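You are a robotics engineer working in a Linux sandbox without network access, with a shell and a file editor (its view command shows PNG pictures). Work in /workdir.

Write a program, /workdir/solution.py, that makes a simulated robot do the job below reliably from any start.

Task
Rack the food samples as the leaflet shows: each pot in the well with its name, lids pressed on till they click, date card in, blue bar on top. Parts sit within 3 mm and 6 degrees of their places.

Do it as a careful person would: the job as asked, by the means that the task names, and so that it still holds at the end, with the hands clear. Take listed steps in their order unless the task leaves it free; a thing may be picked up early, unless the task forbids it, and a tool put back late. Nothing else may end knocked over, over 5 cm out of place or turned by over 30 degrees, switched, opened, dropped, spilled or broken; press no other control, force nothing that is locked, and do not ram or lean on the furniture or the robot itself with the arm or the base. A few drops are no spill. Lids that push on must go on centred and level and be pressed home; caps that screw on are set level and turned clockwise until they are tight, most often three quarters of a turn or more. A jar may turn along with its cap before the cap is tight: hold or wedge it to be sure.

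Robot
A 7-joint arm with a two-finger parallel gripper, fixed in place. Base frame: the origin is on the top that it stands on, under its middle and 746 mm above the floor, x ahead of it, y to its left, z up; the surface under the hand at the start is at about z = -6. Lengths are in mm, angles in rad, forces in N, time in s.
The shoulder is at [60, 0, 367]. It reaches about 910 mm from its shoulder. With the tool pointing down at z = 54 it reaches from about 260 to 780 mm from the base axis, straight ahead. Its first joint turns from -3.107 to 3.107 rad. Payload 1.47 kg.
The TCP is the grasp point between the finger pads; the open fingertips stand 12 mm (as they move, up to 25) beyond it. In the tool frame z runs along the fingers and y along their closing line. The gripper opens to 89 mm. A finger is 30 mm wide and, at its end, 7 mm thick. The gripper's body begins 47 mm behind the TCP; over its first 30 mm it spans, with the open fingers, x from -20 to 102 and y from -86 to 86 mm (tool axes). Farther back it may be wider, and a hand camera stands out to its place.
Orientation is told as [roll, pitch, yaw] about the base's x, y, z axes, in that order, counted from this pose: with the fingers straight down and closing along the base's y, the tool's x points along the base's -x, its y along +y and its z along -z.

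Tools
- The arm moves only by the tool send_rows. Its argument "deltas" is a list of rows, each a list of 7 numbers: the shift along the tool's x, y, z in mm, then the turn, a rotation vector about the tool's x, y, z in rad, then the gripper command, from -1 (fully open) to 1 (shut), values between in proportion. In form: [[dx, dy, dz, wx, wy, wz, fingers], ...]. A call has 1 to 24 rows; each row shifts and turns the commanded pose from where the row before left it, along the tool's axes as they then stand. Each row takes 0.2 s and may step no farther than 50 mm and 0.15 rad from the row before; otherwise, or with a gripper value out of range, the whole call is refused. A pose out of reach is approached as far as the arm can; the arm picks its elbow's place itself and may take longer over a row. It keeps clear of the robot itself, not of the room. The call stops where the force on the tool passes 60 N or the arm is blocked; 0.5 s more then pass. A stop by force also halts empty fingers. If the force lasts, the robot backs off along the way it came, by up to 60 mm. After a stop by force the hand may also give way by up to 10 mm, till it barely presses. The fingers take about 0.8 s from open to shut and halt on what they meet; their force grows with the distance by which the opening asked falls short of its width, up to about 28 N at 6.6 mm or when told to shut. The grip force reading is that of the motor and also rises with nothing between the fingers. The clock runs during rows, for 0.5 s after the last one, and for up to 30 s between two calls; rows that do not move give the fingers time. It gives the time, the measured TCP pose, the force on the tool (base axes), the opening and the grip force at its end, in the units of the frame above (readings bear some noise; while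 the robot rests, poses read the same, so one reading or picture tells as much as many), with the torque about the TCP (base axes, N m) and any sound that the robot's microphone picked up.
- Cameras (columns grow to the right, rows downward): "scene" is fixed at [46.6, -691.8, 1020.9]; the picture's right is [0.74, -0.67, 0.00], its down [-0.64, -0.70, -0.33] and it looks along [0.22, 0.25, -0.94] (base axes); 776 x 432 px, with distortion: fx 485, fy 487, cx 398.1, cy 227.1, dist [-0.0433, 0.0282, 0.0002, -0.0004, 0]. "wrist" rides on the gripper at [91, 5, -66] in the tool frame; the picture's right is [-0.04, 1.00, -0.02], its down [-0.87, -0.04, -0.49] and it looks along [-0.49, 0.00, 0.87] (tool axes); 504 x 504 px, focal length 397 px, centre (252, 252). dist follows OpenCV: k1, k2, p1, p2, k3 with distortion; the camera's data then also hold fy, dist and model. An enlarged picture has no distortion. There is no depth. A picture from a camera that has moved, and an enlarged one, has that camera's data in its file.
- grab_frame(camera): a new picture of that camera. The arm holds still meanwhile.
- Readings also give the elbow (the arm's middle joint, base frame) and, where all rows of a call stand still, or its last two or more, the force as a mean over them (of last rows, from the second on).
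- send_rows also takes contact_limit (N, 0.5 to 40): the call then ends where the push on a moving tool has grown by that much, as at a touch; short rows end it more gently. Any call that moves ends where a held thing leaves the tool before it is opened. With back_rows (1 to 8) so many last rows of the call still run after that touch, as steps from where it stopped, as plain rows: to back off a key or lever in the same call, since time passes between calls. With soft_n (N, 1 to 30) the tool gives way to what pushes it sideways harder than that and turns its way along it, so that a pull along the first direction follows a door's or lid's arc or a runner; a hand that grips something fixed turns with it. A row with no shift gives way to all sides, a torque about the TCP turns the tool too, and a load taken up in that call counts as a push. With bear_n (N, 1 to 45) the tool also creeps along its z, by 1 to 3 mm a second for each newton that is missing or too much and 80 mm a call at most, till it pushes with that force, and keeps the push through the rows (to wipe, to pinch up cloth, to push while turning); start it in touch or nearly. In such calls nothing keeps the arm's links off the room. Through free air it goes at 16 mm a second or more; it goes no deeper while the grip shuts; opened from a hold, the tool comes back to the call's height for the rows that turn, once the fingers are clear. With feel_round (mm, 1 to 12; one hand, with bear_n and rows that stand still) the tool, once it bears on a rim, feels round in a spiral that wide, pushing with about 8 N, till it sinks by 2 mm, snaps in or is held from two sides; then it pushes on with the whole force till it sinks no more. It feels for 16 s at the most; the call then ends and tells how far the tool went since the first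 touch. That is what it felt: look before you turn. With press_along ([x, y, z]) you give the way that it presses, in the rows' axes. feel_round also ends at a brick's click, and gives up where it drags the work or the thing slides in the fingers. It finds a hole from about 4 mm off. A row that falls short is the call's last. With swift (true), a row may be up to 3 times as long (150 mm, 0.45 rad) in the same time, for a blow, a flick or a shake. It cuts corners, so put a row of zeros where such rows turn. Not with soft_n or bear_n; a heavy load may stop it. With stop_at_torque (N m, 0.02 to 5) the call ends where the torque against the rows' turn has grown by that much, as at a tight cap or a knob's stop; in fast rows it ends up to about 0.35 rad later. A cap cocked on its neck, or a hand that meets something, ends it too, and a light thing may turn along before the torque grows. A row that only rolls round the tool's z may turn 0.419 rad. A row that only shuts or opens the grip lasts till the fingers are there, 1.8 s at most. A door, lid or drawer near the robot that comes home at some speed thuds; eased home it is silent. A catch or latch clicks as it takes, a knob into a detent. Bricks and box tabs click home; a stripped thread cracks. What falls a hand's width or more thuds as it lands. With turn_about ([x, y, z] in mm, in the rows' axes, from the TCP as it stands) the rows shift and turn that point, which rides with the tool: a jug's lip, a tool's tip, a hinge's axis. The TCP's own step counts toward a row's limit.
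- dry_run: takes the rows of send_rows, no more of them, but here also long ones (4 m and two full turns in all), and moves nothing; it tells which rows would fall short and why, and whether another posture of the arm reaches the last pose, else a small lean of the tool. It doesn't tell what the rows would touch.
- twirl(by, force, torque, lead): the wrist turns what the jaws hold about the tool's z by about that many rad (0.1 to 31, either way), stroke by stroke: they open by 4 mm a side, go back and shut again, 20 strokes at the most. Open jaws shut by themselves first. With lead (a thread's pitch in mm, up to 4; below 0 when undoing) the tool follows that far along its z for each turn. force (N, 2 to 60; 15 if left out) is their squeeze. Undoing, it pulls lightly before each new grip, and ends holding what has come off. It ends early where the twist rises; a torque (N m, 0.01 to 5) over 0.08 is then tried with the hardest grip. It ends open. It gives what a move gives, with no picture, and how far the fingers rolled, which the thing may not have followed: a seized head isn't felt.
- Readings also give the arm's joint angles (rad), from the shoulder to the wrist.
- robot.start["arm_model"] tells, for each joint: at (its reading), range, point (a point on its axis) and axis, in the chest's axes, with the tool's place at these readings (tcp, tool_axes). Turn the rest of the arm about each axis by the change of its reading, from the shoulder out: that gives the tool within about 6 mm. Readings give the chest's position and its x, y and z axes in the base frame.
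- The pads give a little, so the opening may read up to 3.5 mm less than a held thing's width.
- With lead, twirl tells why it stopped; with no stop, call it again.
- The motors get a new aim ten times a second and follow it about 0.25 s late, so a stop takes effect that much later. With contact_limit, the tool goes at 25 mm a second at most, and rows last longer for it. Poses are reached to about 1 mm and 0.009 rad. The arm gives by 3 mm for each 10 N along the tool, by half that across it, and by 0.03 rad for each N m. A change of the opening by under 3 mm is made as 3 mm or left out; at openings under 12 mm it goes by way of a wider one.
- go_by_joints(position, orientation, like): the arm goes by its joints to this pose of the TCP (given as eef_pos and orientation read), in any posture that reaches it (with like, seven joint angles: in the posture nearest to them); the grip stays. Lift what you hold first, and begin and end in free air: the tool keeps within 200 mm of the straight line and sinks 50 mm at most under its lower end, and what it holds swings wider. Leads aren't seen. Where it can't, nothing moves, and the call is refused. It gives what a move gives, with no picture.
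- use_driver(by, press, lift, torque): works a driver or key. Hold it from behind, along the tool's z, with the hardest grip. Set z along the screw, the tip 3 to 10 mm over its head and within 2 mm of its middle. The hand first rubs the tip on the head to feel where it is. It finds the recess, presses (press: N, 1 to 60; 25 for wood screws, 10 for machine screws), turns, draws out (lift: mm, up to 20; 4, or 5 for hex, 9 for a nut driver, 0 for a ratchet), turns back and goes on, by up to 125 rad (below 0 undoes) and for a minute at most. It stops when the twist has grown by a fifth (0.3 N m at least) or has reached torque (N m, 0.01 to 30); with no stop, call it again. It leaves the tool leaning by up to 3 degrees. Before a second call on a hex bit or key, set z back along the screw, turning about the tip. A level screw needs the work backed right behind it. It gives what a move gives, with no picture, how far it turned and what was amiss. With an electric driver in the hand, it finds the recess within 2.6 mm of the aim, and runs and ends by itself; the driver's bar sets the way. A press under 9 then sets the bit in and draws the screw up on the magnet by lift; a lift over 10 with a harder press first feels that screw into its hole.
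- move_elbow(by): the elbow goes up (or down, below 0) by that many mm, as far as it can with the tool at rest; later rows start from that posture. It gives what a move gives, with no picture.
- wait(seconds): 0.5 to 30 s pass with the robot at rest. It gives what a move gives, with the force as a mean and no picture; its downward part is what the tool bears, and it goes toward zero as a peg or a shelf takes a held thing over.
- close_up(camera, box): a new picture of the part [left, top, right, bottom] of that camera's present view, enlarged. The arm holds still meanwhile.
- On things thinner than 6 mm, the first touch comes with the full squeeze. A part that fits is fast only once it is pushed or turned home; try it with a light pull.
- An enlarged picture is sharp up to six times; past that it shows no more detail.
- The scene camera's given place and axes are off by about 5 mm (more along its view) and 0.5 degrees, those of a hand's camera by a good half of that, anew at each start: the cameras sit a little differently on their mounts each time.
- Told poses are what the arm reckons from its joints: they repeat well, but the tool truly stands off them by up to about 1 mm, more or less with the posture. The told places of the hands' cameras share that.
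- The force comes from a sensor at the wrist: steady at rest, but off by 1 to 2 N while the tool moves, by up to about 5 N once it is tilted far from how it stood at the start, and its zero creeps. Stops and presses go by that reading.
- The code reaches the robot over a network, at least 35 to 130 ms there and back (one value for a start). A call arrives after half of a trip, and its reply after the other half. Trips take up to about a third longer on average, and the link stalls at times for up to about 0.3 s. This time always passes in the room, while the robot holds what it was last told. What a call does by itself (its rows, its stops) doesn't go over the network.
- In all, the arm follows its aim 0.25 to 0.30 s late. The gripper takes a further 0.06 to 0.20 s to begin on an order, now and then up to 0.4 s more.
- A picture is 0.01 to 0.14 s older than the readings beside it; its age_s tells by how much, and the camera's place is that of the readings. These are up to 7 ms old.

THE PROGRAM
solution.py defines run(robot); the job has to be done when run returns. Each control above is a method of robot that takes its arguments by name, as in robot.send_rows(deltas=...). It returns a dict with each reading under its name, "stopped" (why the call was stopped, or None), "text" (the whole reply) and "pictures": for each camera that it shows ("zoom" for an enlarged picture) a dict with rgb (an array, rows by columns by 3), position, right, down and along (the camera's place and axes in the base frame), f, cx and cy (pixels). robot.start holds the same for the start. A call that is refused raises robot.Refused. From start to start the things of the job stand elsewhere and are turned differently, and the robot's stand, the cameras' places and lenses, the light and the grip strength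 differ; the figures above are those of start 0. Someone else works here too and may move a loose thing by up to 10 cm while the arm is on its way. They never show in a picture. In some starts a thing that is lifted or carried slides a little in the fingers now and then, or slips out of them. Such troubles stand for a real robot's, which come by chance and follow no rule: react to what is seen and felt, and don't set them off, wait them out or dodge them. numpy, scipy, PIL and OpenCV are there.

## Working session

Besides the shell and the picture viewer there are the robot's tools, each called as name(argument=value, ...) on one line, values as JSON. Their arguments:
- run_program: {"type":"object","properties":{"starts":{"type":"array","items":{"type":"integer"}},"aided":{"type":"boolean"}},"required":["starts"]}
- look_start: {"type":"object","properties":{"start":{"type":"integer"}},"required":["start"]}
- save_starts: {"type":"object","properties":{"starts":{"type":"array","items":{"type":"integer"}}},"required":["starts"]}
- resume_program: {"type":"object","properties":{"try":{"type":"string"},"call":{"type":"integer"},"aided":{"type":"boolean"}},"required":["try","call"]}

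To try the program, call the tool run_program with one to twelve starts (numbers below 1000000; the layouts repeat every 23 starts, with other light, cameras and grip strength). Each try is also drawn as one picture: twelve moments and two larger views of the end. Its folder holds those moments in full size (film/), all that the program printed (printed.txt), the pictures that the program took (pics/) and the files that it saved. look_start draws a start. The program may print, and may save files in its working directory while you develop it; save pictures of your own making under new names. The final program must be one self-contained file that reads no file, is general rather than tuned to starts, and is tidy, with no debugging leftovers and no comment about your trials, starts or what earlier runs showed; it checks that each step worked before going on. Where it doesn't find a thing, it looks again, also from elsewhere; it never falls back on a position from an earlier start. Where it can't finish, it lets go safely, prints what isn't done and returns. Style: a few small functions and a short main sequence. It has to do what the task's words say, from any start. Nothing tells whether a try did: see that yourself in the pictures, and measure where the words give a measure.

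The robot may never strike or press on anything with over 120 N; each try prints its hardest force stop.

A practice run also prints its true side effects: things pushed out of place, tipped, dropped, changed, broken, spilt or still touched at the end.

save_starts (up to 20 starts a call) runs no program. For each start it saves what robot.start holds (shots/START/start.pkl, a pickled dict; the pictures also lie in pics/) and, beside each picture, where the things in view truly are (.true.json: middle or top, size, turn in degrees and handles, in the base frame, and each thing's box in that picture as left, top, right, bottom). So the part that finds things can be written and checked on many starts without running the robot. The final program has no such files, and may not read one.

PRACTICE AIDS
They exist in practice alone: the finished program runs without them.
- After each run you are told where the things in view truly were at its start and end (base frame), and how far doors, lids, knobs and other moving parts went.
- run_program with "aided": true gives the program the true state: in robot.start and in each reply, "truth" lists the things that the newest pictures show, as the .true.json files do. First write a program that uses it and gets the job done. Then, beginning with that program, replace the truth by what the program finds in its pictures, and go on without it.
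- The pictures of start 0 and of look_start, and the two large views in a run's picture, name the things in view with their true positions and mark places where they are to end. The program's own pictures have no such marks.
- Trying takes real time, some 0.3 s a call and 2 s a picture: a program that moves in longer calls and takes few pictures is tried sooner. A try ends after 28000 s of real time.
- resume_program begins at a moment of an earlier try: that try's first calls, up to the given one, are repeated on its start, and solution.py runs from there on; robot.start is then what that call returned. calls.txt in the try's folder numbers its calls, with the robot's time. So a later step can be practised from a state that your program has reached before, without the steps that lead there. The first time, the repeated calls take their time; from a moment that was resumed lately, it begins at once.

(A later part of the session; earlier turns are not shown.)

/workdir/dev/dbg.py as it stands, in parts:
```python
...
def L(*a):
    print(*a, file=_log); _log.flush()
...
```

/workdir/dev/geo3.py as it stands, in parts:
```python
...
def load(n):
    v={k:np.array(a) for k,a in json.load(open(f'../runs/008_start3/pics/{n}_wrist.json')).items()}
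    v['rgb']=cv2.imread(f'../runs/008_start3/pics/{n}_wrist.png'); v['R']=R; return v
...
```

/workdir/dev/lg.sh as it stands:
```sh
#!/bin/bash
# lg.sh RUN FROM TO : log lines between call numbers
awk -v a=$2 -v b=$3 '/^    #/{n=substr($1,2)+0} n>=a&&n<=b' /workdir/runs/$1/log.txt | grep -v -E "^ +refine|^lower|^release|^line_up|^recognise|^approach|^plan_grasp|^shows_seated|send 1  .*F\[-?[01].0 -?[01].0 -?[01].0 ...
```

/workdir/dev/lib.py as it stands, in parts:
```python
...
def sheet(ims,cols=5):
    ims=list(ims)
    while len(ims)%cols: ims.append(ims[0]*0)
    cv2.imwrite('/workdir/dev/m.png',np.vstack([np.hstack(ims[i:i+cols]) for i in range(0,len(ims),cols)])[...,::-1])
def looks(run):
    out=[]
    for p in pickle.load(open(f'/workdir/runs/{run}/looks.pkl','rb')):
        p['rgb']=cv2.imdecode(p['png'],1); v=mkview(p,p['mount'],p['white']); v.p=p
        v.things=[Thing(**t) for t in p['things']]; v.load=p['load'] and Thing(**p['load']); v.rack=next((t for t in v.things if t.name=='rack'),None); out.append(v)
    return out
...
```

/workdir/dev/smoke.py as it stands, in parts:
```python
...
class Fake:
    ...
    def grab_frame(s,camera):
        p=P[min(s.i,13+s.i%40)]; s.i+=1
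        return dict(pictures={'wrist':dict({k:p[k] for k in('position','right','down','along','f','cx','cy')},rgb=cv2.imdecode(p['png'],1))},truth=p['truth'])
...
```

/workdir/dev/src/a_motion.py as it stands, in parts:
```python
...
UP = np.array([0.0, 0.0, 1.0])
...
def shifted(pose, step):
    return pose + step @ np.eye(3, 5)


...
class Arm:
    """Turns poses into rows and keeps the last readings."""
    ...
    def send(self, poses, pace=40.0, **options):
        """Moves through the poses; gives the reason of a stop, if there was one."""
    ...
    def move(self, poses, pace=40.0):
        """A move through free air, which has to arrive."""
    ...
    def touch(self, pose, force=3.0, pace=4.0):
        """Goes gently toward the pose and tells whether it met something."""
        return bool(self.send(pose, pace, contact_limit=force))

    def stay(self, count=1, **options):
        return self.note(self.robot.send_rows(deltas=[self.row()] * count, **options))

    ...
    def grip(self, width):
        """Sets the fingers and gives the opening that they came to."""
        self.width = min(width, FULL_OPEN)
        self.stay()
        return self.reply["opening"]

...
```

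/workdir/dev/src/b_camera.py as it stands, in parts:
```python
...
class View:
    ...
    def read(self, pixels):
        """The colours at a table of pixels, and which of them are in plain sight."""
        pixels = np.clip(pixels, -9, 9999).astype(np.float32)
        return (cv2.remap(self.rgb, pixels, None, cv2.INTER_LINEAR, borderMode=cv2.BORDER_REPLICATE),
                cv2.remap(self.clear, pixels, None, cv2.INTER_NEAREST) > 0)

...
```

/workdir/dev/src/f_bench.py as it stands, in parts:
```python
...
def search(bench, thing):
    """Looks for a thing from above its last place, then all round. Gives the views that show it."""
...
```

```bash
cd /workdir/dev && grep -n -E "^press|snap|^close_pot|^bring" ../runs/026_start41/log.txt | cut -c1-220 | head -40; cat dbg.py
```

```text
141:bring stew
184:bring rice
226:bring peas
293:bring beetroot
336:bring custard
379:bring lid
419:press lid
423:    #169 send 10 {'contact_limit': 4.0} t280 [376.2 412.8 97.0] [-0.0 -0.0 -1.83] F[-1.0 -0.0 1.0] w0.0/22 q[0.6 0.6 0.4 2.0 -0.3 0.6 -0.2] snap STOP stopped in row 9: the force on the tool changed by as much as was 
442:bring lid
478:    #201 send 5 {'contact_limit': 10.0} t324 [369.5 352.4 82.8] [0.0 -0.0 -1.7] F[-0.0 -1.0 4.0] w51.2/17 q[0.4 0.5 0.4 2.2 -0.4 0.5 -0.3] snap 
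492:press lid
514:bring lid
542:    #237 send 15 {'contact_limit': 4.0} t380 [360.1 290.3 82.5] [-0.0 -0.0 -1.7] F[0.0 -0.0 -1.0] w50.4/16 q[-0.0 0.5 0.7 2.4 -0.7 0.5 -0.1] snap STOP stopped in row 13: the force on the tool changed by as much as wa
556:press lid
576:bring lid
619:press lid
623:    #281 send 10 {'contact_limit': 4.0} t443 [354.9 231.7 96.6] [0.0 0.0 -1.83] F[-0.0 0.0 0.0] w0.0/22 q[0.2 0.2 0.4 2.6 -0.3 0.3 -0.4] snap STOP stopped in row 8: the force on the tool changed by as much as was ask
639:bring lid
692:    #320 send 15 {'contact_limit': 4.0} t505 [344.0 169.2 82.5] [0.0 0.0 -1.7] F[0.0 -0.0 -1.0] w51.2/17 q[-0.2 0.2 0.6 2.7 -0.5 0.3 -0.5] snap STOP stopped in row 14: the force on the tool changed by as much as was 
706:press lid
764:bring card
826:bring bar


# ======== DEV ONLY
import pickle, sys as _sys, time as _time, traceback
np.set_printoptions(suppress=True, precision=2, linewidth=220)
_log = open('log.txt', 'w'); _S = dict(truth=[], pics=[], known=[], n=0, bench=None)
def L(*a):
    print(*a, file=_log); _log.flush()
def _f(a, n=1): return str(np.round(np.asarray(a, float), n).tolist()).replace(', ', ' ')
_KEY = {'card': 'date', 'rack': 'rack', 'stand': 'stand', 'bar': 'bar', 'lid': 'lid', 'leaflet': 'leaf'}
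def _err(t):
    c = t.at([0, -2, 44.4] if t.kind == 'rack' else [0, 0, max(b[6] for b in SOLIDS[t.kind]) / 2])
    ts = [u for u in _S['truth'] if _KEY.get(t.name, t.name) in u['name']]
    if not ts: return '-'
    u = min(ts, key=lambda u: np.linalg.norm(c - u['centre']))
    return f"err{_f((c - u['centre']) @ turn(t.yaw))} tilt {np.degrees(t.pitch):.1f}/{np.degrees(t.roll):.1f} true {u.get('tilt')}" + (f" dyaw {np.degrees(wrap(4 * (t.yaw - np.radians(u['yaw']))) / 4):.1f}" if t.kind not in ('pot', 'lid') else '')
class _Robot:
    def __init__(s, r): s.r = r; s.start = r.start; s.Refused = r.Refused
    def __getattr__(s, name):
        def call(**k):
            r = getattr(s.r, name)(**k); _S['n'] += 1
            if name == 'grab_frame':
                _S['truth'] = r.get('truth', [])
                for t in _S['truth']:
                    old = [u for u in _S['known'] if u['name'] == t['name']]
                    o = min(old, key=lambda u: np.linalg.norm(np.subtract(u['centre'], t['centre'])), default=None)
                    d = o and np.linalg.norm(np.subtract(o['centre'], t['centre']))
                    if o is None or ('lid' in t['name'] and d > 4): _S['known'].append(dict(t))
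                    else:
                        if d > 3: L('      moved', t['name'], o['centre'], t['centre'], 'tilt', t.get('tilt'))
                        o.update(t)
            elif 'eef_pos' in r:
                if r.get('heard'): _S['F'] = r['ft_force']
                if r.get('heard') not in (None, 'snap'): L('!! HEARD', r['heard'])
                o = {a: b for a, b in k.items() if a in ('contact_limit', 'bear_n', 'feel_round', 'soft_n')}
                L(f"    #{_S['n']} {name[:4]} {len(k.get('deltas', []))} {o or ''} t{r['time']:.0f} {_f(r['eef_pos'])} {_f(r['orientation'], 2)} F{_f(r['ft_force'], 0)} w{r['opening']}/{r['grasp_force']:.0f} q{_f(r['joint angles'])}", r.get('heard') or '', ('STOP ' + r['stopped'][:170]) if r['stopped'] else '')
            return r
        return call
def _wrap(name, post=None):
    fn = globals()[name]
    def inner(*a, **k):
        L(name, *[x.name for x in a if isinstance(x, Thing)])
        if name in ('line_up', 'recognise', 'shows_seated') and _S['pics']: _S['pics'][-1]['tag'] = name
        try: out = fn(*a, **k)
        except Trouble as e:
            L('!! TROUBLE in', name, e); raise
        if post: post(out, *a)
        return out
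    globals()[name] = inner
for _n in ('search', 'approach', 'take', 'release', 'set_down', 'insert', 'recover', 'bring'): _wrap(_n)
_wrap('press', lambda o, b, *a: L('  -> pressed', _S.get('F')))
_wrap('survey', lambda o, b: L('  ', [(t.name, _f(t.foot[:2], 0), getattr(t, 'score', 0)) for t in b.things]))
_wrap('calibrate', lambda o, *a: L('  cal', _err(o[0]), round(o[0].scale, 3), _f(o[1]), round(o[2], 2)))
_wrap('recognise', lambda o, b, t, *a: L('  ->', o and _err(t)))
_wrap('lower', lambda o, b, p, *a: L('  -> above', round(b.arm.at[2] - p[2], 1)))
_wrap('is_home', lambda o, b, _, p: L('  -> home', o, round(b.arm.at[2] - p[2], 1)))
_wrap('plan_grasp', lambda o, *a: L('  ->', _f(o[1], 2), 'stretch', round(stretch(o[1])), 'spin', round(spin(o[1]), 1), 'regrasp' if o[2] is None else ''))
_wrap('line_up', lambda o, b, *a: L('  -> load', b.load.name, _f(b.load.foot), _err(in_room(b.load, b.arm.pose))))
_wrap('shows_seated')
_refine = refine
def refine(thing, views, *a, **k):
    o = _refine(thing, views, *a, **k)
    L('      refine', thing.name, 'd', _f(thing.local(o[0].foot)), f'm {o[1]:.2f}', _err(o[0]))
    return o
_look = Bench.look
def _look2(b):
    v = _look(b); cp = lambda t: t and dict(name=t.name, foot=t.foot.copy(), yaw=t.yaw, scale=t.scale, pitch=t.pitch, roll=t.roll)
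    p = dict(v.picture, at=b.arm.at, axes=b.arm.axes, pose=b.arm.pose, opening=b.arm.reply['opening'], truth=_S['truth'], mount=b.mount, white=b.white, load=cp(b.load), things=[cp(t) for t in b.things], tag=_sys._getframe(1).f_code.co_name, call=_S['n'])
    p['png'] = cv2.imencode('.png', p.pop('rgb'))[1]; _S['pics'].append(p); L(f"    look {len(_S['pics']) - 1} #{_S['n']}")
    return v
Bench.look = _look2
_run = run
def run(robot):
    t0 = _time.process_time()
    try: _run(_Robot(robot))
    except Exception: L(traceback.format_exc()); print(traceback.format_exc()[-300:])
    L('cpu', _time.process_time() - t0); pickle.dump(_S['pics'], open('looks.pkl', 'wb'))
```

```bash
cd /workdir/dev && ./lg.sh 026_start41 158 182; echo; ./lg.sh 026_start41 197 216; ls ../runs/026_start41 ../runs/026_start41/film | head -40
```

```text
#158 send 1  t266 [376.3 412.9 111.1] [0 0 -1.7] F[0 0 0] w51.6/17 q[0.5 0.5 0.4 2 -0.3 0.6 -0.3]  
look 30 #159
-> load lid [0 0 -25] err[-0.2 0.7 0.3] tilt 0.1/0 true 0
#160 send 1  t267 [376.3 412.9 111] [0 0 -1.7] F[0 0 0] w51.6/16 q[0.5 0.5 0.4 2 -0.3 0.6 -0.3]  
#161 send 15 cl4 t270 [376.3 412.5 83.4] [0 0 -1.7] F[0 0 1] w51.6/17 q[0.6 0.6 0.4 2 -0.4 0.6 -0.3]  TOUCH 13
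-> above 0.5
is_home
-> home True 0.5
#163 send 5  t273 [376.6 413.1 153.2] [0 0 -1.7] F[0 0 0] w63.6/0 q[0.5 0.5 0.4 2 -0.3 0.7 -0.3]  
look 31 #166
-> seated lid [-0.1 -0.3] 0.98 
press lid
#167 send 1  t277 [376.6 413 152.8] [0 0 -1.7] F[0 0 0] w0/23 q[0.5 0.5 0.4 2 -0.3 0.7 -0.3]  
#168 send 4  t278 [376.4 412.8 110.7] [0 -0.01 -1.83] F[0 0 0] w0/23 q[0.6 0.5 0.4 2 -0.3 0.6 -0.2]  
#169 send 10 cl4 t280 [376.2 412.8 97] [0 0 -1.83] F[-1 0 1] w0/22 q[0.6 0.6 0.4 2 -0.3 0.6 -0.2] snap TOUCH 9
-> above 0.5
#170 send 4  t282 [376.4 412.9 96.7] [0 0 -1.83] F[-2 -2 8] w0/22 q[0.6 0.6 0.4 2 -0.3 0.6 -0.2]  
#171 send 3  t283 [376.7 413 96.6] [0 0 -1.83] F[-3 -4 12] w0/22 q[0.6 0.6 0.4 2 -0.3 0.6 -0.2]  
#172 send 3  t284 [377 413 96.5] [0 0 -1.83] F[-3 -4 15] w0/22 q[0.6 0.6 0.4 2 -0.3 0.6 -0.2]  
#173 send 3  t285 [377.2 413 96.4] [0 0 -1.83] F[-4 -5 20] w0/22 q[0.6 0.6 0.4 2 -0.3 0.6 -0.2]  
#174 send 3  t286 [377.5 413.1 96.3] [0 0 -1.83] F[-5 -7 24] w0/22 q[0.6 0.6 0.4 2 -0.3 0.6 -0.2]  
#175 send 3  t288 [377.5 412.9 96.2] [0 0 -1.83] F[-4 -6 27] w0/22 q[0.6 0.6 0.4 2 -0.4 0.6 -0.2]  
#176 send 3  t289 [377.4 413 96.2] [0.01 0 -1.83] F[-4 -8 32] w0/22 q[0.6 0.6 0.3 2 -0.4 0.6 -0.2]  
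#177 send 3  t290 [377.6 413.1 96.1] [0.01 0 -1.83] F[-5 -9 36] w0/22 q[0.6 0.6 0.3 2 -0.4 0.6 -0.2]  
#178 send 3  t291 [377.5 412.9 96.1] [0.01 0 -1.83] F[-6 -8 39] w0/22 q[0.6 0.6 0.3 2 -0.4 0.6 -0.2]  
#179 send 3  t292 [377.4 412.8 96] [0.01 0 -1.83] F[-5 -9 44] w0/22 q[0.6 0.6 0.3 2 -0.4 0.6 -0.1]  
#180 send 3  t294 [377.4 412.7 96] [0.01 0.01 -1.83] F[-5 -8 47] w0/22 q[0.6 0.6 0.3 2 -0.4 0.6 -0.1]  
#181 send 1  t294 [377.4 412.7 96] [0.01 0.01 -1.83] F[-5 -8 47] w0/21 q[0.6 0.6 0.3 2 -0.4 0.6 -0.1]  
#182 send 9  t297 [371 404.4 167.8] [0 0 -1.83] F[0 0 -1] w0/23 q[0.5 0.4 0.4 2.1 -0.2 0.7 -0.2]  
-> pressed [-0.7, -0.3, 1.1]

#197 send 1  t319 [370.4 351.2 112.7] [0 0 -1.7] F[0 0 0] w51.2/16 q[0.4 0.4 0.5 2.2 -0.4 0.6 -0.3]  
#198 send 16 cl4 t322 [369.7 351.8 91.6] [0 0 -1.7] F[0 0 0] w51.2/16 q[0.4 0.5 0.4 2.2 -0.4 0.5 -0.3]  TOUCH 11
-> above 8.7
is_home
#199 send 1  t323 [369.6 350.2 91.7] [0 0 -1.7] F[0 0 0] w51.2/16 q[0.4 0.5 0.4 2.2 -0.4 0.5 -0.3]  
look 35 #200
-> home False 8.8
#201 send 5 cl10 t324 [369.5 352.4 82.8] [0 0 -1.7] F[0 -1 4] w51.2/17 q[0.4 0.5 0.4 2.2 -0.4 0.5 -0.3] snap 
-> above -0.1
is_home
-> home True -0.1
#203 send 5  t328 [369.6 353.4 153.6] [0 0 -1.7] F[0 0 -1] w63.6/0 q[0.3 0.3 0.5 2.2 -0.3 0.6 -0.4]  
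look 36 #206
-> seated lid [0.4 -0.2] 0.91 
press lid
#207 send 1  t331 [369.7 353.4 153.2] [0 0 -1.7] F[0 0 0] w0/23 q[0.3 0.3 0.5 2.2 -0.3 0.6 -0.4]  
#208 send 4  t332 [369.2 353.2 110.8] [0 0 -1.83] F[0 0 0] w0/22 q[0.4 0.4 0.4 2.2 -0.3 0.6 -0.2]  
#209 send 10 cl4 t335 [369.6 353.3 95.8] [0 0 -1.83] F[0 0 1] w0/22 q[0.4 0.5 0.4 2.2 -0.4 0.5 -0.2]  TOUCH 9
-> above -0.7
#210 send 4  t336 [370.1 353.7 95.5] [0 0 -1.83] F[-2 -1 8] w0/22 q[0.4 0.5 0.4 2.2 -0.4 0.5 -0.2]  
#211 send 3  t337 [370.1 353.8 95.4] [0 0 -1.83] F[-1 -2 12] w0/22 q[0.4 0.5 0.4 2.2 -0.4 0.5 -0.2]  
#212 send 3  t338 [370.1 354 95.5] [0 0 -1.83] F[-2 -4 17] w0/22 q[0.4 0.5 0.4 2.2 -0.4 0.5 -0.2]  
#213 send 3  t340 [370.5 353.9 95.4] [0 0 -1.83] F[-4 -4 23] w0/22 q[0.4 0.5 0.4 2.2 -0.4 0.5 -0.2]  
#214 send 3  t341 [371 353.8 95.2] [0 0 -1.83] F[-4 -6 27] w0/22 q[0.4 0.5 0.4 2.2 -0.4 0.5 -0.2]  
#215 send 3  t342 [371 353.8 95.1] [0 0 -1.83] F[-5 -6 31] w0/22 q[0.4 0.5 0.4 2.2 -0.4 0.5 -0.2]  
#216 send 3  t343 [371 353.8 95] [0 0 -1.83] F[-6 -7 37] w0/22 q[0.4 0.5 0.4 2.2 -0.4 0.5 -0.2]  
../runs/026_start41:
calls.txt
film
film.png
log.txt
looks.pkl
pics
printed.txt
solution.py

../runs/026_start41/film:
00_0s.png
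01_22s.png
02_49s.png
03_98s.png
04_126s.png
05_160s.png
06_218s.png
07_275s.png
08_342s.png
09_427s.png
10_530s.png
11_665s.png
```

```bash
cd /workdir/dev && cat ../runs/026_start41/printed.txt | cut -c1-600 | head -20; cat lib.py | head -60; cat > t19.py <<'E'
import glob,pickle,sys,re
for r in sorted(glob.glob('../runs/'+sys.argv[1])):
    try: L=pickle.load(open(r+'/looks.pkl','rb'))
    except Exception: continue
    t=L[-1]['truth']
    lids=[u for u in t if 'lid' in u['name']]; pots=[u for u in t if 'pot' in u['name'] and 'lid' not in u['name']]
    out=[]
    for l in lids:
        import numpy as np
        if not pots: continue
        p=min(pots,key=lambda p:np.hypot(p['centre'][0]-l['centre'][0],p['centre'][1]-l['centre'][1]))
        d=np.subtract(l['centre'],p['centre'])
        out.append(f"{p['name'][:12]}:{d[2]:.1f}/{np.hypot(*d[:2]):.1f}/{l.get('tilt')}")
    F=[m for m in re.findall(r'-> pressed \[.*, (.*)\]',open(r+'/log.txt').read())]
    print(r[8:],' '.join(out),'|',' '.join(F))
E
python3 t19.py '02[3-6]_*'
```

```text
import glob, pickle, time, sys, os
exec(''.join(open(f).read() for f in sorted(glob.glob('/workdir/dev/src/*.py'))))
np.set_printoptions(suppress=True, precision=2, linewidth=200)
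def mkview(p, mount=np.zeros(6), white=1.0):
    v = View(dict(p, tcp=p['at']), p['axes'], p['opening'], mount, white); v.tag = p.get('tag'); return v
def datasets(pat='01[01]_*'):
    for f in sorted(glob.glob(f'/workdir/runs/{pat}/views.pkl')):
        yield (f.split('/')[-2],) + pickle.load(open(f, 'rb'))
def calibrated():
    cal=pickle.load(open('/workdir/dev/cal.pkl','rb'))
    for name,pics,known in datasets():
        foot,yaw,s,m=cal[name]; rack=Thing('rack',foot,yaw,s); w=white_of(mkview(pics[1],m),rack)
        yield name,[mkview(p,m,w) for p in pics],known,rack
ROBOT=Thing('robot',np.zeros(3))
def overlay(v,things,W=200,out=330,gain=1.3):
    c=v.project(things[0].at([0,0,SOLIDS[things[0].kind][0][6]/2])); k=out/W
    im=cv2.warpAffine(np.clip(v.rgb*gain,0,255).astype(np.uint8),np.c_[np.eye(2)*k,out/2-k*c],(out,out),flags=cv2.INTER_CUBIC)
    for t,col in zip(things,[(0,255,255),(255,0,255),(255,255,0)]):
        for sh,_ in outlines(t,v):
            for p in (v.project(t.outline(sh)[0])-c)*k+out/2: cv2.circle(im,tuple(np.clip(p*4,-9999,9999).round().astype(int).tolist()),4,col,-1,cv2.LINE_AA,2)
    return im
def sheet(ims,cols=5):
    ims=list(ims)
    while len(ims)%cols: ims.append(ims[0]*0)
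    cv2.imwrite('/workdir/dev/m.png',np.vstack([np.hstack(ims[i:i+cols]) for i in range(0,len(ims),cols)])[...,::-1])
def looks(run):
    out=[]
    for p in pickle.load(open(f'/workdir/runs/{run}/looks.pkl','rb')):
        p['rgb']=cv2.imdecode(p['png'],1); v=mkview(p,p['mount'],p['white']); v.p=p
        v.things=[Thing(**t) for t in p['things']]; v.load=p['load'] and Thing(**p['load']); v.rack=next((t for t in v.things if t.name=='rack'),None); out.append(v)
    return out
def true_of(v,t):
    key={'card':'date'}.get(t.name,t.name); h=max(b[6] for b in SOLIDS[t.kind])/2
    u=min((u for u in v.p['truth'] if key in u['name']),key=lambda u:np.linalg.norm(t.at([0,0,h])-u['centre']))
    return Thing(t.name,np.array(u['centre'])-h*t.scale*UP,t.yaw,t.scale),u
def draw(v,things,hid=(),k=2,gain=1.4):
    im=cv2.resize(np.clip(v.rgb*gain,0,255).astype(np.uint8),None,fx=k,fy=k,interpolation=cv2.INTER_CUBIC)
    for t,col in zip(things,[(0,255,255),(255,0,255),(255,255,0)]):
        for sh,_ in outlines(t,v):
            P=t.at(sh[0]); P=P[in_sight(P,v,hid)]
            for p in (v.project(P)+.5)*k-.5: cv2.circle(im,tuple(np.clip(p*4,-9999,9999).round().astype(int).tolist()),7,col,-1,cv2.LINE_AA,2)
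    return im
def surveys(pat='*'):
    """names of all recorded surveys"""
    return [f.split('/')[-2] for f in sorted(glob.glob(f'/workdir/runs/{pat}/looks.pkl'))]
def survey_of(run):
    L=looks(run); i=([i for i,v in enumerate(L) if len(v.things)>14]+[len(L)])[0]
    T={}
    for v in L[:i]:
        for u in v.p['truth']: T[(u['name'],*u['centre'])]=u
    V=[v for v in L[:i] if v.rack][:6]
    return V,V[0].rack,list(T.values())
def off(t,T):
    return min((np.linalg.norm(t.foot[:2]-u['centre'][:2]) for u in T if {'card':'date'}.get(t.name,t.name) in u['name']),default=999)
def pmap(f,xs):
    import multiprocessing as mp
    cv2.setNumThreads(1)
    with mp.get_context('fork').Pool(os.cpu_count()) as p: return p.map(f,xs,1)
023_start0 stew sample :25.0/0.0/0 beetroot sam:25.0/0.0/0 custard samp:25.0/0.0/0 rice sample :25.0/0.0/0 peas sample :25.0/0.0/0 | 38.3 36.9 39.3 41.0 36.5
023_start12 rice sample :22.0/0.0/0 peas sample :22.0/0.0/0 beetroot sam:22.0/0.0/0 custard samp:22.0/0.0/0 stew sample :22.0/0.0/0 | 19.3 -0.6 18.9 15.2 20.2
023_start2 peas sample :25.0/0.0/0 rice sample :25.0/0.0/0 beetroot sam:25.0/0.0/0 stew sample :25.0/0.0/0 custard samp:25.0/0.0/0 | 25.3 34.0 26.8 20.7 31.8
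023_start3 rice sample :25.0/0.0/0 stew sample :25.0/0.0/0 beetroot sam:25.0/0.0/0 peas sample :25.0/0.0/0 custard samp:25.0/0.0/0 | 41.6 36.2 33.5 40.4 39.6
023_start5 rice sample :25.0/0.0/0 beetroot sam:25.0/0.0/0 stew sample :25.0/0.0/0 custard samp:25.0/0.0/0 peas sample :25.0/0.0/0 | 32.4 30.2 41.4 26.9 28.6
023_start6 beetroot sam:-33.0/205.4/0 beetroot sam:-33.0/185.6/0 beetroot sam:-33.0/354.4/0 beetroot sam:-33.0/188.7/0 beetroot sam:-33.0/186.1/0 | 
024_start4 stew sample :3.0/92.0/90 rice sample :-14.0/294.9/0 rice sample :-14.0/222.1/0 rice sample :-14.0/148.7/0 rice sample :-14.0/194.8/180 | 
024_start9 custard samp:-32.0/296.8/0 stew sample :23.0/0.0/0 rice sample :23.0/0.0/0 custard samp:-32.0/217.9/180 custard samp:-32.0/204.5/180 | 32.7 27.9
025_start10 beetroot sam:22.0/0.0/0 custard samp:22.0/0.0/0 peas sample :22.0/0.0/0 peas sample :22.0/53.3/0 stew sample :22.0/0.0/0 | 34.9 36.3 35.3 37.5 33.9
025_start11 stew sample :25.0/0.0/0 custard samp:25.0/0.0/0 peas sample :25.0/0.0/0 rice sample :25.0/0.0/0 beetroot sam:25.0/0.0/0 | 10.2 8.7 12.3 14.4 14.3
025_start12 peas sample :22.0/0.0/0 beetroot sam:22.0/0.0/0 custard samp:22.0/0.0/0 rice sample :22.0/0.0/0 stew sample :22.0/0.0/0 | 17.7 17.6 12.9 23.8 15.4
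025_start13 peas sample :25.0/0.0/0 custard samp:25.0/0.0/0 beetroot sam:25.0/0.0/0 rice sample :25.0/0.0/0 stew sample :25.0/0.0/0 | 27.4 21.1 26.6 20.3 22.1
025_start14 custard samp:23.0/0.0/0 rice sample :23.0/0.0/0 stew sample :23.0/0.0/0 peas sample :23.0/0.0/0 peas sample :23.0/55.0/0 | -0.8 10.5 18.5 14.4 20.9
025_start17 beetroot sam:23.0/0.0/0 custard samp:23.0/0.0/0 rice sample :23.0/0.0/0 stew sample :23.0/0.0/0 peas sample :23.0/0.0/0 | 0.7 0.7 -0.8 -1.1 -1.0
025_start19 beetroot sam:-22.0/443.8/0 rice sample :-22.0/139.4/0 beetroot sam:-22.0/363.7/0 rice sample :-22.0/218.7/0 beetroot sam:-22.0/325.1/0 | 
025_start20 custard samp:-23.0/471.0/0 custard samp:-23.0/451.6/0 rice sample :-23.0/526.0/0 custard samp:-23.0/527.2/0 custard samp:-23.0/435.9/0 | 
025_start6 stew sample :24.0/0.0/0 beetroot sam:24.0/0.0/0 rice sample :24.0/0.0/0 custard samp:24.0/0.0/0 peas sample :24.0/0.0/0 | 30.1 36.1 31.0 26.1 39.8
025_start8 stew sample :23.0/0.0/0 custard samp:23.0/0.0/0 rice sample :23.0/0.0/0 peas sample :23.0/0.0/0 beetroot sam:23.0/0.0/0 | 25.3 17.8 16.3 11.4 13.8
026_start19 beetroot sam:25.0/0.0/0 rice sample :25.0/0.0/0 peas sample :25.0/0.0/0 stew sample :25.0/0.0/0 custard samp:25.0/0.0/0 | 30.9 19.3 19.6 28.1 24.9
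026_start20 stew sample :25.0/0.0/0 custard samp:25.0/0.0/0 beetroot sam:25.0/0.0/0 rice sample :25.0/0.0/0 peas sample :25.0/0.0/0 | 9.9 10.2 12.1 11.1 10.6
026_start27 rice sample :24.0/0.0/0 peas sample :24.0/0.0/0 custard samp:24.0/0.0/0 beetroot sam:24.0/0.0/0 stew sample :24.0/0.0/0 | 22.4 25.0 15.2 18.6 18.4
026_start33 beetroot sam:23.0/0.0/0 peas sample :22.0/0.0/0 stew sample :22.0/0.0/0 rice sample :22.0/0.0/0 custard samp:22.0/0.0/0 | 7.8 13.8 8.4 1.6 12.8
026_start35 rice sample :22.0/0.0/0 peas sample :22.0/0.0/0 custard samp:22.0/0.0/0 stew sample :22.0/0.0/0 beetroot sam:22.0/0.0/0 | 18.2 12.6 16.9 20.4 18.9
026_start38 custard samp:-32.0/166.4/0 custard samp:-32.0/258.5/0 stew sample :24.0/0.0/0 peas sample :20.0/33.1/95 custard samp:-32.0/159.0/0 | 27.1
026_start41 custard samp:25.0/0.0/0 beetroot sam:25.0/0.0/0 rice sample :25.0/0.0/0 peas sample :25.0/0.0/0 stew sample :27.0/1.0/0 | 1.1 4.3 -0.6 0.0 -0.8
026_start53 custard samp:-30.0/184.8/0 rice sample :26.0/11.4/33 custard samp:-30.0/250.2/0 stew sample :22.0/0.0/0 custard samp:-30.0/261.6/0 | 10.2
026_start67 rice sample :23.0/0.0/0 peas sample :23.0/0.0/0 custard samp:23.0/55.1/0 custard samp:23.0/0.0/0 stew sample :23.0/0.0/0 | 36.5 26.0 34.6 27.5 27.8
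026_start72 peas sample :25.0/0.0/0 rice sample :26.0/1.0/0 beetroot sam:25.0/60.8/0 stew sample :25.0/0.0/0 beetroot sam:26.0/0.0/0 | -0.4 1.4 7.2 1.4 10.4
```

```bash
cd /workdir/dev && cat > t20.py <<'E'
import glob,sys,re
for r in sorted(glob.glob('../runs/'+sys.argv[1])):
    txt=open(r+'/log.txt').read()
    order=re.findall(r'^bring (\w+)',txt,re.M)[:5]
    parts=txt.split('bring lid')[1:]
    rows=[]
    for i,p in enumerate(parts):
        if 'press lid' not in p: continue
        a,b=p.split('press lid')[:2]; b=b.split('-> pressed')[0]
        def P(l):
            m=re.search(r't\d+ \[(\S+) (\S+) (\S+)\] .*F\[(\S+) (\S+) (\S+)\]',l); return float(m[3]),float(m[6])
        ls=[l for l in b.split('\n') if l.startswith('    #')]
        k=[j for j,l in enumerate(ls) if 'contact_limit' in l][0]
        seq=[(*P(l),'snap' in l) for l in ls[k:-1]]
        held='H' if ' snap' in a else ' '
        early=held=='H' or seq[0][2]
        rows.append((early,f"   {order[min(i,4)]:8} {held} "+' '.join(f"{z:.1f}@{f:.0f}{'*' if s else ''}" for z,f,s in (seq[:3]+seq[3:][-2:]))))
    if any(e for e,_ in rows):
        print(r[8:]); print('\n'.join(t for _,t in rows))
E
python3 t20.py '02[3-6]_*'
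```

```text
023_start12
   stew       90.1@1 89.6@11 88.8@15 88.5@19* 88.5@19
   rice     H 88.9@0 88.6@12 88.6@17 88.4@48 88.4@49
   peas       90.1@1 89.7@11 89.4@16 88.2@19* 88.2@19
   beetroot   90.1@0 89.8@9 89.6@13 88.5@15* 88.5@15
   custard    90.2@1 89.9@8 89.7@12 88.5@20* 88.5@20
025_start14
   stew     H 86.9@0 86.5@22 86.1@32 86.0@48 86.0@48
   rice       87.9@1 86.3@10* 86.3@10
   peas       87.9@1 87.6@9 87.5@14 86.4@18* 86.4@18
   beetroot   87.8@1 87.6@8 87.4@12 86.1@14* 86.1@14
   custard    88.0@1 87.6@8 87.5@12 86.2@21* 86.2@21
025_start17
   stew     H 80.4@1 80.1@12 79.9@16 79.5@47 79.5@47
   rice     H 80.4@0 80.1@10 79.9@16 79.5@50 79.5@50
   peas     H 80.4@1 80.1@9 79.9@14 79.4@46 79.4@46
   beetroot H 80.7@0 80.4@9 80.3@13 79.4@52 79.4@52
   custard  H 80.4@0 80.2@8 80.2@12 79.8@47 79.8@47
026_start33
   stew     H 82.4@1 82.0@11 82.0@16 81.5@50 81.5@49
   rice       83.5@1 83.1@11 82.1@14* 82.1@14
   peas       83.7@1 82.2@8* 82.2@8
   beetroot   83.5@2* 83.2@8 83.0@13 82.5@49 82.5@49
   custard    83.6@1 83.3@7 82.8@11 81.9@13* 81.9@13
026_start41
   stew       97.0@1* 96.7@8 96.6@12 96.0@47 96.0@47
   rice     H 95.8@1 95.5@8 95.4@12 94.9@50 94.9@50
   peas     H 95.9@1 95.6@10 95.5@14 94.8@49 94.8@49
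   beetroot   96.6@0* 95.6@8 95.5@14 95.0@50 95.0@50
   custard  H 95.9@0 95.5@15 95.3@22 95.0@50 95.0@50
026_start72
   stew     H 88.5@1 88.1@17 87.9@24 87.6@48 87.6@48
   rice       89.8@1* 89.2@13 89.2@19 88.7@54 88.7@54
   peas       89.7@1 88.2@7* 88.2@7
   beetroot   89.7@1* 89.5@9 89.4@13 88.8@46 88.8@47
   custard    89.8@1 89.4@8 88.3@10* 88.3@10
```

```bash
cd /workdir/dev
cat src/a_motion.py > ../solution.py; cat >> ../solution.py <<'E'
def run(robot):
    arm = Arm(robot); arm.width = 0.0
    def P(t): print(t, np.round(arm.at,1), arm.reply['ft_force'], arm.reply['opening'], arm.reply.get('heard') or '')
    seat = np.array([376.6, 412.9, 83.2, -1.7, 0.0])
    arm.grip(75); arm.move(shifted(seat, 60*UP)); arm.touch(seat, 8, 5); arm.grip(46.5); arm.stay(3); P('grip')
    arm.move(shifted(seat, 12*UP), 4); arm.stay(3); P('up')
    arm.touch(shifted(seat, -6*UP), 4, 1.0); P('down')
    arm.grip(65); arm.move(shifted(seat, 40*UP)); arm.grip(0)
    arm.move(shifted(seat, 17*UP), 8)
    arm.touch(shifted(seat, 8*UP), 3, 0.4); P('touch')
    pose = arm.pose
    for d in np.arange(2.5, 30, 2.5):
        arm.send(shifted(pose, -d*UP), 1.1); P('p')
        if arm.reply.get('heard') or arm.reply['ft_force'][2] > 40: break
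    arm.move(shifted(seat, 60*UP), 10)
    arm.grip(75); arm.touch(seat, 8, 5); arm.grip(46.5); arm.stay(3); P('grip')
    arm.move(shifted(seat, 12*UP), 4); arm.stay(3); P('up')
    arm.touch(shifted(seat, -6*UP), 4, 1.0); P('down')
    arm.grip(65); arm.move(shifted(seat, 60*UP)); arm.stay(3); P('free')
E
```

```text
(no output)
```

resume_program(try="026_start41", call=182)

```text
start 41: the program ran to its end; ended at 354 s after 33 calls; force stops 0; side effects: none; picture: runs/027_start41/film.png
truly, at the start (base frame, mm): sample rack middle [359.0, 291.0, 45.0], turned -98.0 degrees; stew sample pot middle [159.0, 392.0, 27.0], turned -52.0 degrees; rice sample pot middle [223.0, 503.0, 27.0], turned 63.0 degrees; peas sample pot middle [390.0, 725.0, 27.0], turned 124.0 degrees; beetroot sample pot middle [540.0, 485.0, 27.0], turned -12.0 degrees; custard sample pot middle [429.0, 562.0, 27.0], turned 179.0 degrees; date card middle [443.0, 100.0, 60.0], turned -110.0 degrees; keeper bar middle [241.0, 212.0, 14.0], turned -101.0 degrees; pot lid middle [159.0, 6.0, 5.0], turned -97.0 degrees; pot lid middle [324.0, -93.0, 5.0], turned -140.0 degrees; pot lid middle [474.0, 282.0, 5.0], turned 39.0 degrees; pot lid middle [338.0, 62.0, 5.0], turned -152.0 degrees; pot lid middle [128.0, 325.0, 5.0], turned -130.0 degrees; card stand middle [446.0, 99.0, 11.0], turned -110.0 degrees; leaflet middle [661.0, 285.0, 138.0], turned -101.0 degrees
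truly, at the end (base frame, mm): sample rack middle [359.0, 291.0, 45.0], turned -98.0 degrees; stew sample pot middle [377.0, 411.0, 39.0], turned -41.0 degrees; rice sample pot middle [369.0, 353.0, 39.0], turned 70.0 degrees; peas sample pot middle [361.0, 291.0, 39.0], turned 145.0 degrees; beetroot sample pot middle [353.0, 230.0, 39.0], turned 10.0 degrees; custard sample pot middle [345.0, 170.0, 39.0], turned -158.0 degrees; date card middle [443.0, 100.0, 60.0], turned -110.0 degrees; keeper bar middle [241.0, 212.0, 14.0], turned -101.0 degrees; pot lid middle [159.0, 6.0, 5.0], turned -97.0 degrees; pot lid middle [324.0, -93.0, 5.0], turned -140.0 degrees; pot lid middle [338.0, 62.0, 5.0], turned -152.0 degrees; pot lid middle [377.0, 412.0, 66.0], turned -120.0 degrees; leaflet middle [661.0, 285.0, 138.0], turned -101.0 degrees; card stand middle [446.0, 99.0, 11.0], turned -110.0 degrees
grip [377.2 413.4  82.9] [-0.4, 0.0, 0.0] 51.2 
up [377.1 413.6  94.7] [-0.2, 0.0, -0.7] 51.2 
down [377.1 413.5  82.9] [-0.4, -0.2, 0.4] 51.2 
touch [376.8 413.   97. ] [-0.4, 0.0, 0.6] 0.0 
p [377.3 413.3  96.9] [-0.7, 0.3, 3.4] 0.0 
p [377.8 414.   96.9] [-1.9, -1.2, 8.8] 0.0 
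p [377.8 414.3  96.8] [-2.3, -2.0, 12.1] 0.0 
p [377.8 414.8  96.7] [-3.7, -3.4, 16.1] 0.0 
p [377.9 414.9  96.6] [-4.4, -3.5, 19.5] 0.0 
p [378.  415.   96.5] [-6.3, -5.9, 25.7] 0.0 
p [378.1 415.1  96.4] [-7.7, -7.6, 29.8] 0.0 
p [378.2 415.2  96.4] [-9.1, -9.5, 34.2] 0.0 
p [378.3 415.3  96.3] [-11.2, -11.8, 40.5] 0.0 
grip [376.6 412.7  84.5] [-0.2, -0.2, -0.2] 51.2 
up [376.6 412.7  96.3] [-0.1, 0.0, -0.7] 51.2 
down [376.7 413.   84.5] [0.0, -0.3, 0.3] 51.2 
free [376.7 412.8 143.1] [0.3, -0.2, -0.3] 64.4
```

```bash
cd /workdir/dev && cat src/a_motion.py > ../solution.py; cat >> ../solution.py <<'E'
def run(robot):
    arm = Arm(robot); arm.width = 0.0
    def P(t): print(t, np.round(arm.at,1), arm.reply['ft_force'], arm.reply['opening'], arm.reply.get('heard') or '')
    def T():
        r = robot.grab_frame(camera='wrist'); print([u for u in r['truth'] if 'stew' in u['name'] or ('lid' in u['name'] and u['centre'][2] > 30)])
    seat = np.array([376.6, 412.9, 83.2, -1.7, 0.0])
    arm.grip(75); arm.move(shifted(seat, 60*UP)); arm.stay(3); P('free'); arm.touch(seat, 8, 5); arm.grip(46.5); arm.stay(3); P('grip')
    arm.move(shifted(seat, 15*UP), 4); arm.stay(3); P('up'); T()
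    arm.touch(shifted(seat, -6*UP), 4, 1.0); P('down')
    arm.grip(65); arm.move(shifted(seat, 60*UP)); arm.stay(3); P('free')
E
```

```text
(no output)
```

resume_program(try="026_start41", call=182, aided=true)

```text
start 41: the program ran to its end; ended at 320 s after 13 calls; force stops 0; side effects: none; picture: runs/028_start41/film.png
truly, at the start (base frame, mm): sample rack middle [359.0, 291.0, 45.0], turned -98.0 degrees; stew sample pot middle [159.0, 392.0, 27.0], turned -52.0 degrees; rice sample pot middle [223.0, 503.0, 27.0], turned 63.0 degrees; peas sample pot middle [390.0, 725.0, 27.0], turned 124.0 degrees; beetroot sample pot middle [540.0, 485.0, 27.0], turned -12.0 degrees; custard sample pot middle [429.0, 562.0, 27.0], turned 179.0 degrees; date card middle [443.0, 100.0, 60.0], turned -110.0 degrees; keeper bar middle [241.0, 212.0, 14.0], turned -101.0 degrees; pot lid middle [159.0, 6.0, 5.0], turned -97.0 degrees; pot lid middle [324.0, -93.0, 5.0], turned -140.0 degrees; pot lid middle [474.0, 282.0, 5.0], turned 39.0 degrees; pot lid middle [338.0, 62.0, 5.0], turned -152.0 degrees; pot lid middle [128.0, 325.0, 5.0], turned -130.0 degrees; card stand middle [446.0, 99.0, 11.0], turned -110.0 degrees; leaflet middle [661.0, 285.0, 138.0], turned -101.0 degrees
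truly, at the end (base frame, mm): sample rack middle [359.0, 291.0, 45.0], turned -98.0 degrees; stew sample pot middle [378.0, 411.0, 39.0], turned -41.0 degrees; rice sample pot middle [369.0, 352.0, 39.0], turned 70.0 degrees; peas sample pot middle [361.0, 291.0, 39.0], turned 145.0 degrees; beetroot sample pot middle [353.0, 230.0, 39.0], turned 10.0 degrees; custard sample pot middle [345.0, 170.0, 39.0], turned -158.0 degrees; date card middle [443.0, 100.0, 60.0], turned -110.0 degrees; keeper bar middle [241.0, 212.0, 14.0], turned -101.0 degrees; pot lid middle [159.0, 6.0, 5.0], turned -97.0 degrees; pot lid middle [324.0, -93.0, 5.0], turned -140.0 degrees; pot lid middle [338.0, 62.0, 5.0], turned -152.0 degrees; pot lid middle [377.0, 411.0, 66.0], turned -120.0 degrees; leaflet middle [661.0, 285.0, 138.0], turned -101.0 degrees; card stand middle [446.0, 99.0, 11.0], turned -110.0 degrees
free [377.2 412.7 142.7] [-0.1, 0.1, 0.1] 75.2 
grip [377.4 412.9  82.5] [-0.2, -0.1, -0.2] 51.2 
up [376.9 412.7  97.8] [-0.3, -0.1, -1.0] 51.2 
[{'name': 'stew sample pot', 'centre': [377.0, 411.0, 54.0], 'size': [44.0, 44.0, 59.0], 'yaw': -41.0, 'tilt': 0, 'foot_top_z': [25.0, 84.0]}, {'name': 'pot lid', 'centre': [377.0, 411.0, 81.0], 'size': [52.0, 52.0, 14.0], 'yaw': -120.0, 'tilt': 0, 'foot_top_z': [74.0, 88.0]}]
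down [377.1 412.8  82.6] [-0.2, 0.0, 0.0] 51.2 
free [377.1 412.8 143. ] [-0.1, -0.2, -0.1] 64.4
```

```bash
cd /workdir/dev; grep -h -A12 "^press lid" ../runs/02[3-6]*/log.txt | grep "> above" | awk '{print $3}' | sort -n | uniq -c | tr '\n' ' '; echo; ./lg.sh 026_start38 205 240
```

```text
      1 -2.3       2 -2.2       1 -2.1       1 -2.0       1 -1.7       1 -1.5       2 -1.4       2 -1.3       1 -1.0       1 -0.9       1 -0.8       1 -0.7       3 -0.6       3 -0.5       7 -0.4       2 -0.2       4 -0.1       2 -0.0       3 0.0       7 0.1       7 0.2       2 0.3       5 0.4       7 0.5       6 0.6       3 0.7       3 0.8       1 0.9       2 1.0       3 1.1       4 1.2       1 1.3       1 1.4       2 1.7       3 1.8       2 1.9       4 2.1       1 2.2       1 2.4       2 2.5       1 2.7       1 2.8       1 2.9 
#205 send 24  t345 [546.3 331.2 117.9] [0 0 -2.11] F[0 0 0] w48.1/21 q[0.5 0.7 0.1 1.7 -0.1 0.8 -0.4]  
#206 send 1  t345 [546.7 330.3 108.1] [0 0 -2.11] F[0 0 0] w48.1/20 q[0.5 0.7 0.1 1.7 -0.1 0.7 -0.4]  
#207 send 1  t346 [546.5 330.3 108.1] [0 0 -2.11] F[0 0 0] w48.1/20 q[0.5 0.7 0.1 1.7 -0.1 0.7 -0.4]  
look 36 #208
-> load lid [0 0 -25.4] err[-1.8 -0.4 -0.6] tilt 0.1/0 true 0
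#209 send 1  t347 [547.8 330.4 108.1] [0 0 -2.11] F[0 0 0] w48.1/20 q[0.5 0.7 0.1 1.7 -0.1 0.7 -0.4]  
#210 send 15 cl4 t350 [548.4 330.4 86.6] [0 0 -2.11] F[0 0 0] w48.1/20 q[0.5 0.7 0.1 1.7 -0.1 0.7 -0.4]  TOUCH 12
-> above 7
is_home
#211 send 1  t351 [548.4 330.4 86.6] [0 0 -2.11] F[0 0 0] w48.1/20 q[0.5 0.7 0.1 1.7 -0.1 0.7 -0.4]  
look 37 #212
-> home True 7
#214 send 5  t354 [548.1 330.6 156.9] [0 0 -2.11] F[0 0 0] w60/0 q[0.5 0.6 0.1 1.7 -0.1 0.8 -0.4]  
look 38 #217
-> seated lid [0 -1.5] 0.02 
search rack
#218 send 8  t358 [481.5 285.6 345.2] [0 0 -2.54] F[0 0 0] w60/0 q[0.5 0.1 0.1 1.8 0 1.2 0]  
#219 go_b 0  t360 [470.2 266.7 349.5] [0 0.46 -2.59] F[0 0 0] w60/0 q[0.6 -0.2 0 2.4 0 0.5 0.1]  
look 39 #221
-> err[1.2 0.4 0.8] tilt 0/0 true 0 dyaw 0.2
-> seated lid [0 0] 0 
search lid
#222 go_b 0  t364 [501.8 315.4 349.1] [0 0.46 -2.54] F[0 0 0] w60/0 q[0.6 -0.1 0 2.2 0 0.5 0]  
look 40 #224
-> False
#225 go_b 0  t367 [344 333.5 499.2] [0 0.46 -2.33] F[0 0 0] w60/0 q[0.8 -0.5 0 2.2 0 1 0.1]  
look 41 #227
#228 go_b 0  t370 [471.7 529.4 492.6] [0 0.61 -2.26] F[0 0 0] w60/0 q[0.7 0.2 0.2 1.5 -0.1 0.8 0.1]  
look 42 #230
#231 go_b 0  t372 [606.9 387.8 492.5] [0 0.62 -2.56] F[0 -1 0] w60/0 q[0.5 0.2 0.1 1.6 -0.1 0.8 0.1]  
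look 43 #233
#234 go_b 0  t374 [610.5 198.5 499] [0 0.46 -2.83] F[0 0 0] w60/0 q[0.4 0 0 1.7 0 1 0]  
look 44 #236
#237 go_b 0  t378 [449.2 -19.1 500.6] [0 0.42 3.05] F[0 0 0] w60/0 q[0 -0.6 0 2.2 0 1.1 0.1]  
look 45 #239
#240 go_b 0  t380 [365.2 196.6 520.8] [0 0.12 -2.62] F[0 0 0] w60/0 q[0.6 -0.4 0 1.9 0 1.5 0.1]  
```

```bash
cd /workdir/dev && ./lg.sh 026_start53 222 246
```

```text
#223 go_b 0  t361 [427.6 92.1 352.3] [0.01 0.36 -2.94] F[0 0 0] w56.8/0 q[1 -0.7 -0.6 2.6 -0.6 0.9 0.5]  
look 42 #225
-> False
#226 go_b 0  t365 [431.9 -82.4 501.2] [0 0.37 2.86] F[0 0 0] w56.8/0 q[-0.2 -0.6 0 2.2 0 1.2 0.1]  
look 43 #228
#229 go_b 0  t368 [162.5 357.1 507.6] [0 0.28 -1.91] F[0 0 0] w56.8/0 q[1.3 -0.6 0 2.1 0 1.3 0.1]  
look 44 #231
#232 go_b 0  t370 [229.7 351 496.4] [0 0.46 -2.08] F[0 0 0] w56.8/0 q[1.2 -0.6 0 2.3 -0.1 1 0.1]  
look 45 #234
#235 go_b 0  t373 [467.2 176.2 489.2] [0 0.61 -2.79] F[0 0 0] w56.8/0 q[0.4 -0.6 0 2.3 0 0.8 0.1]  
look 46 #237
#238 go_b 0  t375 [686.4 5 489.8] [0 0.61 3.11] F[0 0 0] w56.8/0 q[0 0.1 0 1.7 0 0.7 0.1]  
look 47 #240
#241 go_b 0  t378 [554.5 -199.9 489.9] [0 0.61 2.72] F[0 0 0] w56.8/0 q[-0.2 -0.3 -0.2 2.1 -0.1 0.7 0.1]  
look 48 #243
-> False
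#244 go_b 0  t384 [399.7 -166.8 502.5] [0 0.35 2.62] F[0 0 0] w56.8/0 q[-0.4 -0.6 0 2.2 0 1.2 0.1]  
look 49 #246
```

```bash
cd /workdir/dev && ./lg.sh 026_start38 192 204; echo; ./lg.sh 026_start53 178 200; cat > t21.py <<'E'
from lib import *
L=looks('026_start38'); M=looks('026_start53')
sheet([np.clip(v.rgb*1.3,0,255).astype(np.uint8) for v in (L[36],L[37],L[38],M[33],M[34],M[35])],3)
E
python3 t21.py
```

```text
#192 send 3  t322 [578.3 380.3 90.2] [0.01 0.01 -2.09] F[-7 -5 27] w0/15 q[0.7 0.9 0 1.4 0 0.8 -0.4] snap 
#193 send 1  t322 [578.3 380.3 90.2] [0.01 0.01 -2.09] F[-7 -5 27] w0/15 q[0.7 0.9 0 1.4 0 0.8 -0.4]  
#194 send 8  t325 [573.4 377 161.6] [0 0 -2.09] F[0 0 0] w0/17 q[0.7 0.7 0 1.5 0 0.9 -0.4]  
-> pressed [-6.9, -4.9, 27.1]
#195 send 1  t326 [573.6 377.1 161.7] [0 0 -2.09] F[0 0 0] w0/17 q[0.7 0.7 0 1.4 0 0.9 -0.4]  
look 34 #196
bring lid
-> [183.65 267.85 23.39 1.05 0] stretch 239 spin -0.1 
#198 send 14  t331 [183.9 267.1 92.6] [0 0 -2.09] F[0 0 0] w69.5/0 q[1 0.1 0.2 2.9 -0.1 0.2 0.1]  
look 35 #200
-> err[-1 1.2 0.7] tilt 0/0 true 0
-> hollow [0.93 0.96 0.99]
take lid lid
#202 send 13 cl8 t336 [185.6 267.1 22.4] [0 0 -2.09] F[0 0 0] w69.5/0 q[1.1 0.4 -0.1 2.8 -0.2 -0.1 0.3]  
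#203 send 1  t338 [185.6 267.1 22.5] [0 0 -2.09] F[0 0 0] w48.1/20 q[1.1 0.4 -0.1 2.8 -0.2 -0.1 0.3]  
#204 send 4  t339 [185.1 267.1 43.7] [0 0 -2.09] F[0 0 0] w48.1/21 q[1.1 0.3 0 2.8 -0.2 0 0.3]  
insert

#178 send 7  t296 [331.1 94.3 158.2] [0 0 2.62] F[0 0 0] w0/15 q[0.7 -0.3 -0.4 2.9 -0.2 0.5 1]  
-> pressed [-3, -0.3, 10.2]
#179 send 1  t296 [331.1 94.4 157.9] [0 0 2.62] F[0 0 0] w0/15 q[0.7 -0.3 -0.4 2.9 -0.2 0.5 1]  
look 34 #180
bring lid
-> [411.99 -227.07 23 -0.52 0] stretch 356 spin 0 
#182 send 12  t301 [412 -227.9 93.7] [0 0 2.62] F[0 0 0] w66.6/0 q[0.1 0.4 -0.6 2.4 0.6 0.5 -0.5]  
look 35 #184
-> err[-0.5 -1.2 -0.3] tilt 0/0 true 0
-> hollow [0.88 0.94 1]
take lid lid
#186 send 13 cl8 t306 [412.9 -227.1 22.7] [0 0 2.62] F[0 0 0] w66.6/0 q[-0.1 0.6 -0.4 2.3 0.8 0.3 -0.6]  
#187 send 1  t308 [412.9 -227.4 23.5] [0 0 2.62] F[0 0 0] w44.9/21 q[-0.1 0.6 -0.4 2.3 0.8 0.3 -0.6]  
#188 send 4  t310 [412.7 -227 44.5] [0 0 2.62] F[0 0 0] w44.9/20 q[0 0.6 -0.5 2.4 0.7 0.4 -0.6]  
insert
#189 send 20  t312 [405.8 -51.6 74.2] [0 0 2.54] F[0 0 0] w39.1/0 q[0.5 0.3 -0.6 2.6 0.6 0.3 0]  STOP stopped in row 11: the held thing left the tool
!! TROUBLE in insert the hand did not arrive (stopped in row 11: the held thing left the tool
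recover
#191 send 5  t315 [405.3 -51.5 144.6] [0 0 2.54] F[0 0 0] w57.1/0 q[0.8 0 -0.9 2.7 -0.1 0.5 0.5]  
search rack
#193 send 9  t318 [564.1 -74.6 344.9] [0 0 2.99] F[0 0 0] w57.1/0 q[0.7 0.2 -1 1.8 0.2 1.2 -0.1]  
#194 go_b 0  t320 [443.1 55 347.8] [0 0.44 -3.05] F[0 0 0] w57.1/0 q[0.8 -0.7 -0.6 2.6 -0.7 0.8 0.6]  
look 36 #196
-> err[0.2 -0.4 -0.3] tilt 0/0 true 0 dyaw -0.5
-> seated lid [0 0] 0 
search lid
#197 go_b 0  t324 [442.1 -39.2 348.6] [0 0.42 2.99] F[0 0 0] w57.1/0 q[0.6 -0.8 -0.6 2.6 -0.7 0.8 0.6]  
look 37 #199
-> err[-1.5 -1.1 -9.3] tilt 0/0 true 0
-> [397.5 -108.12 23 -0.79 0] stretch 295 spin -0.5 
```

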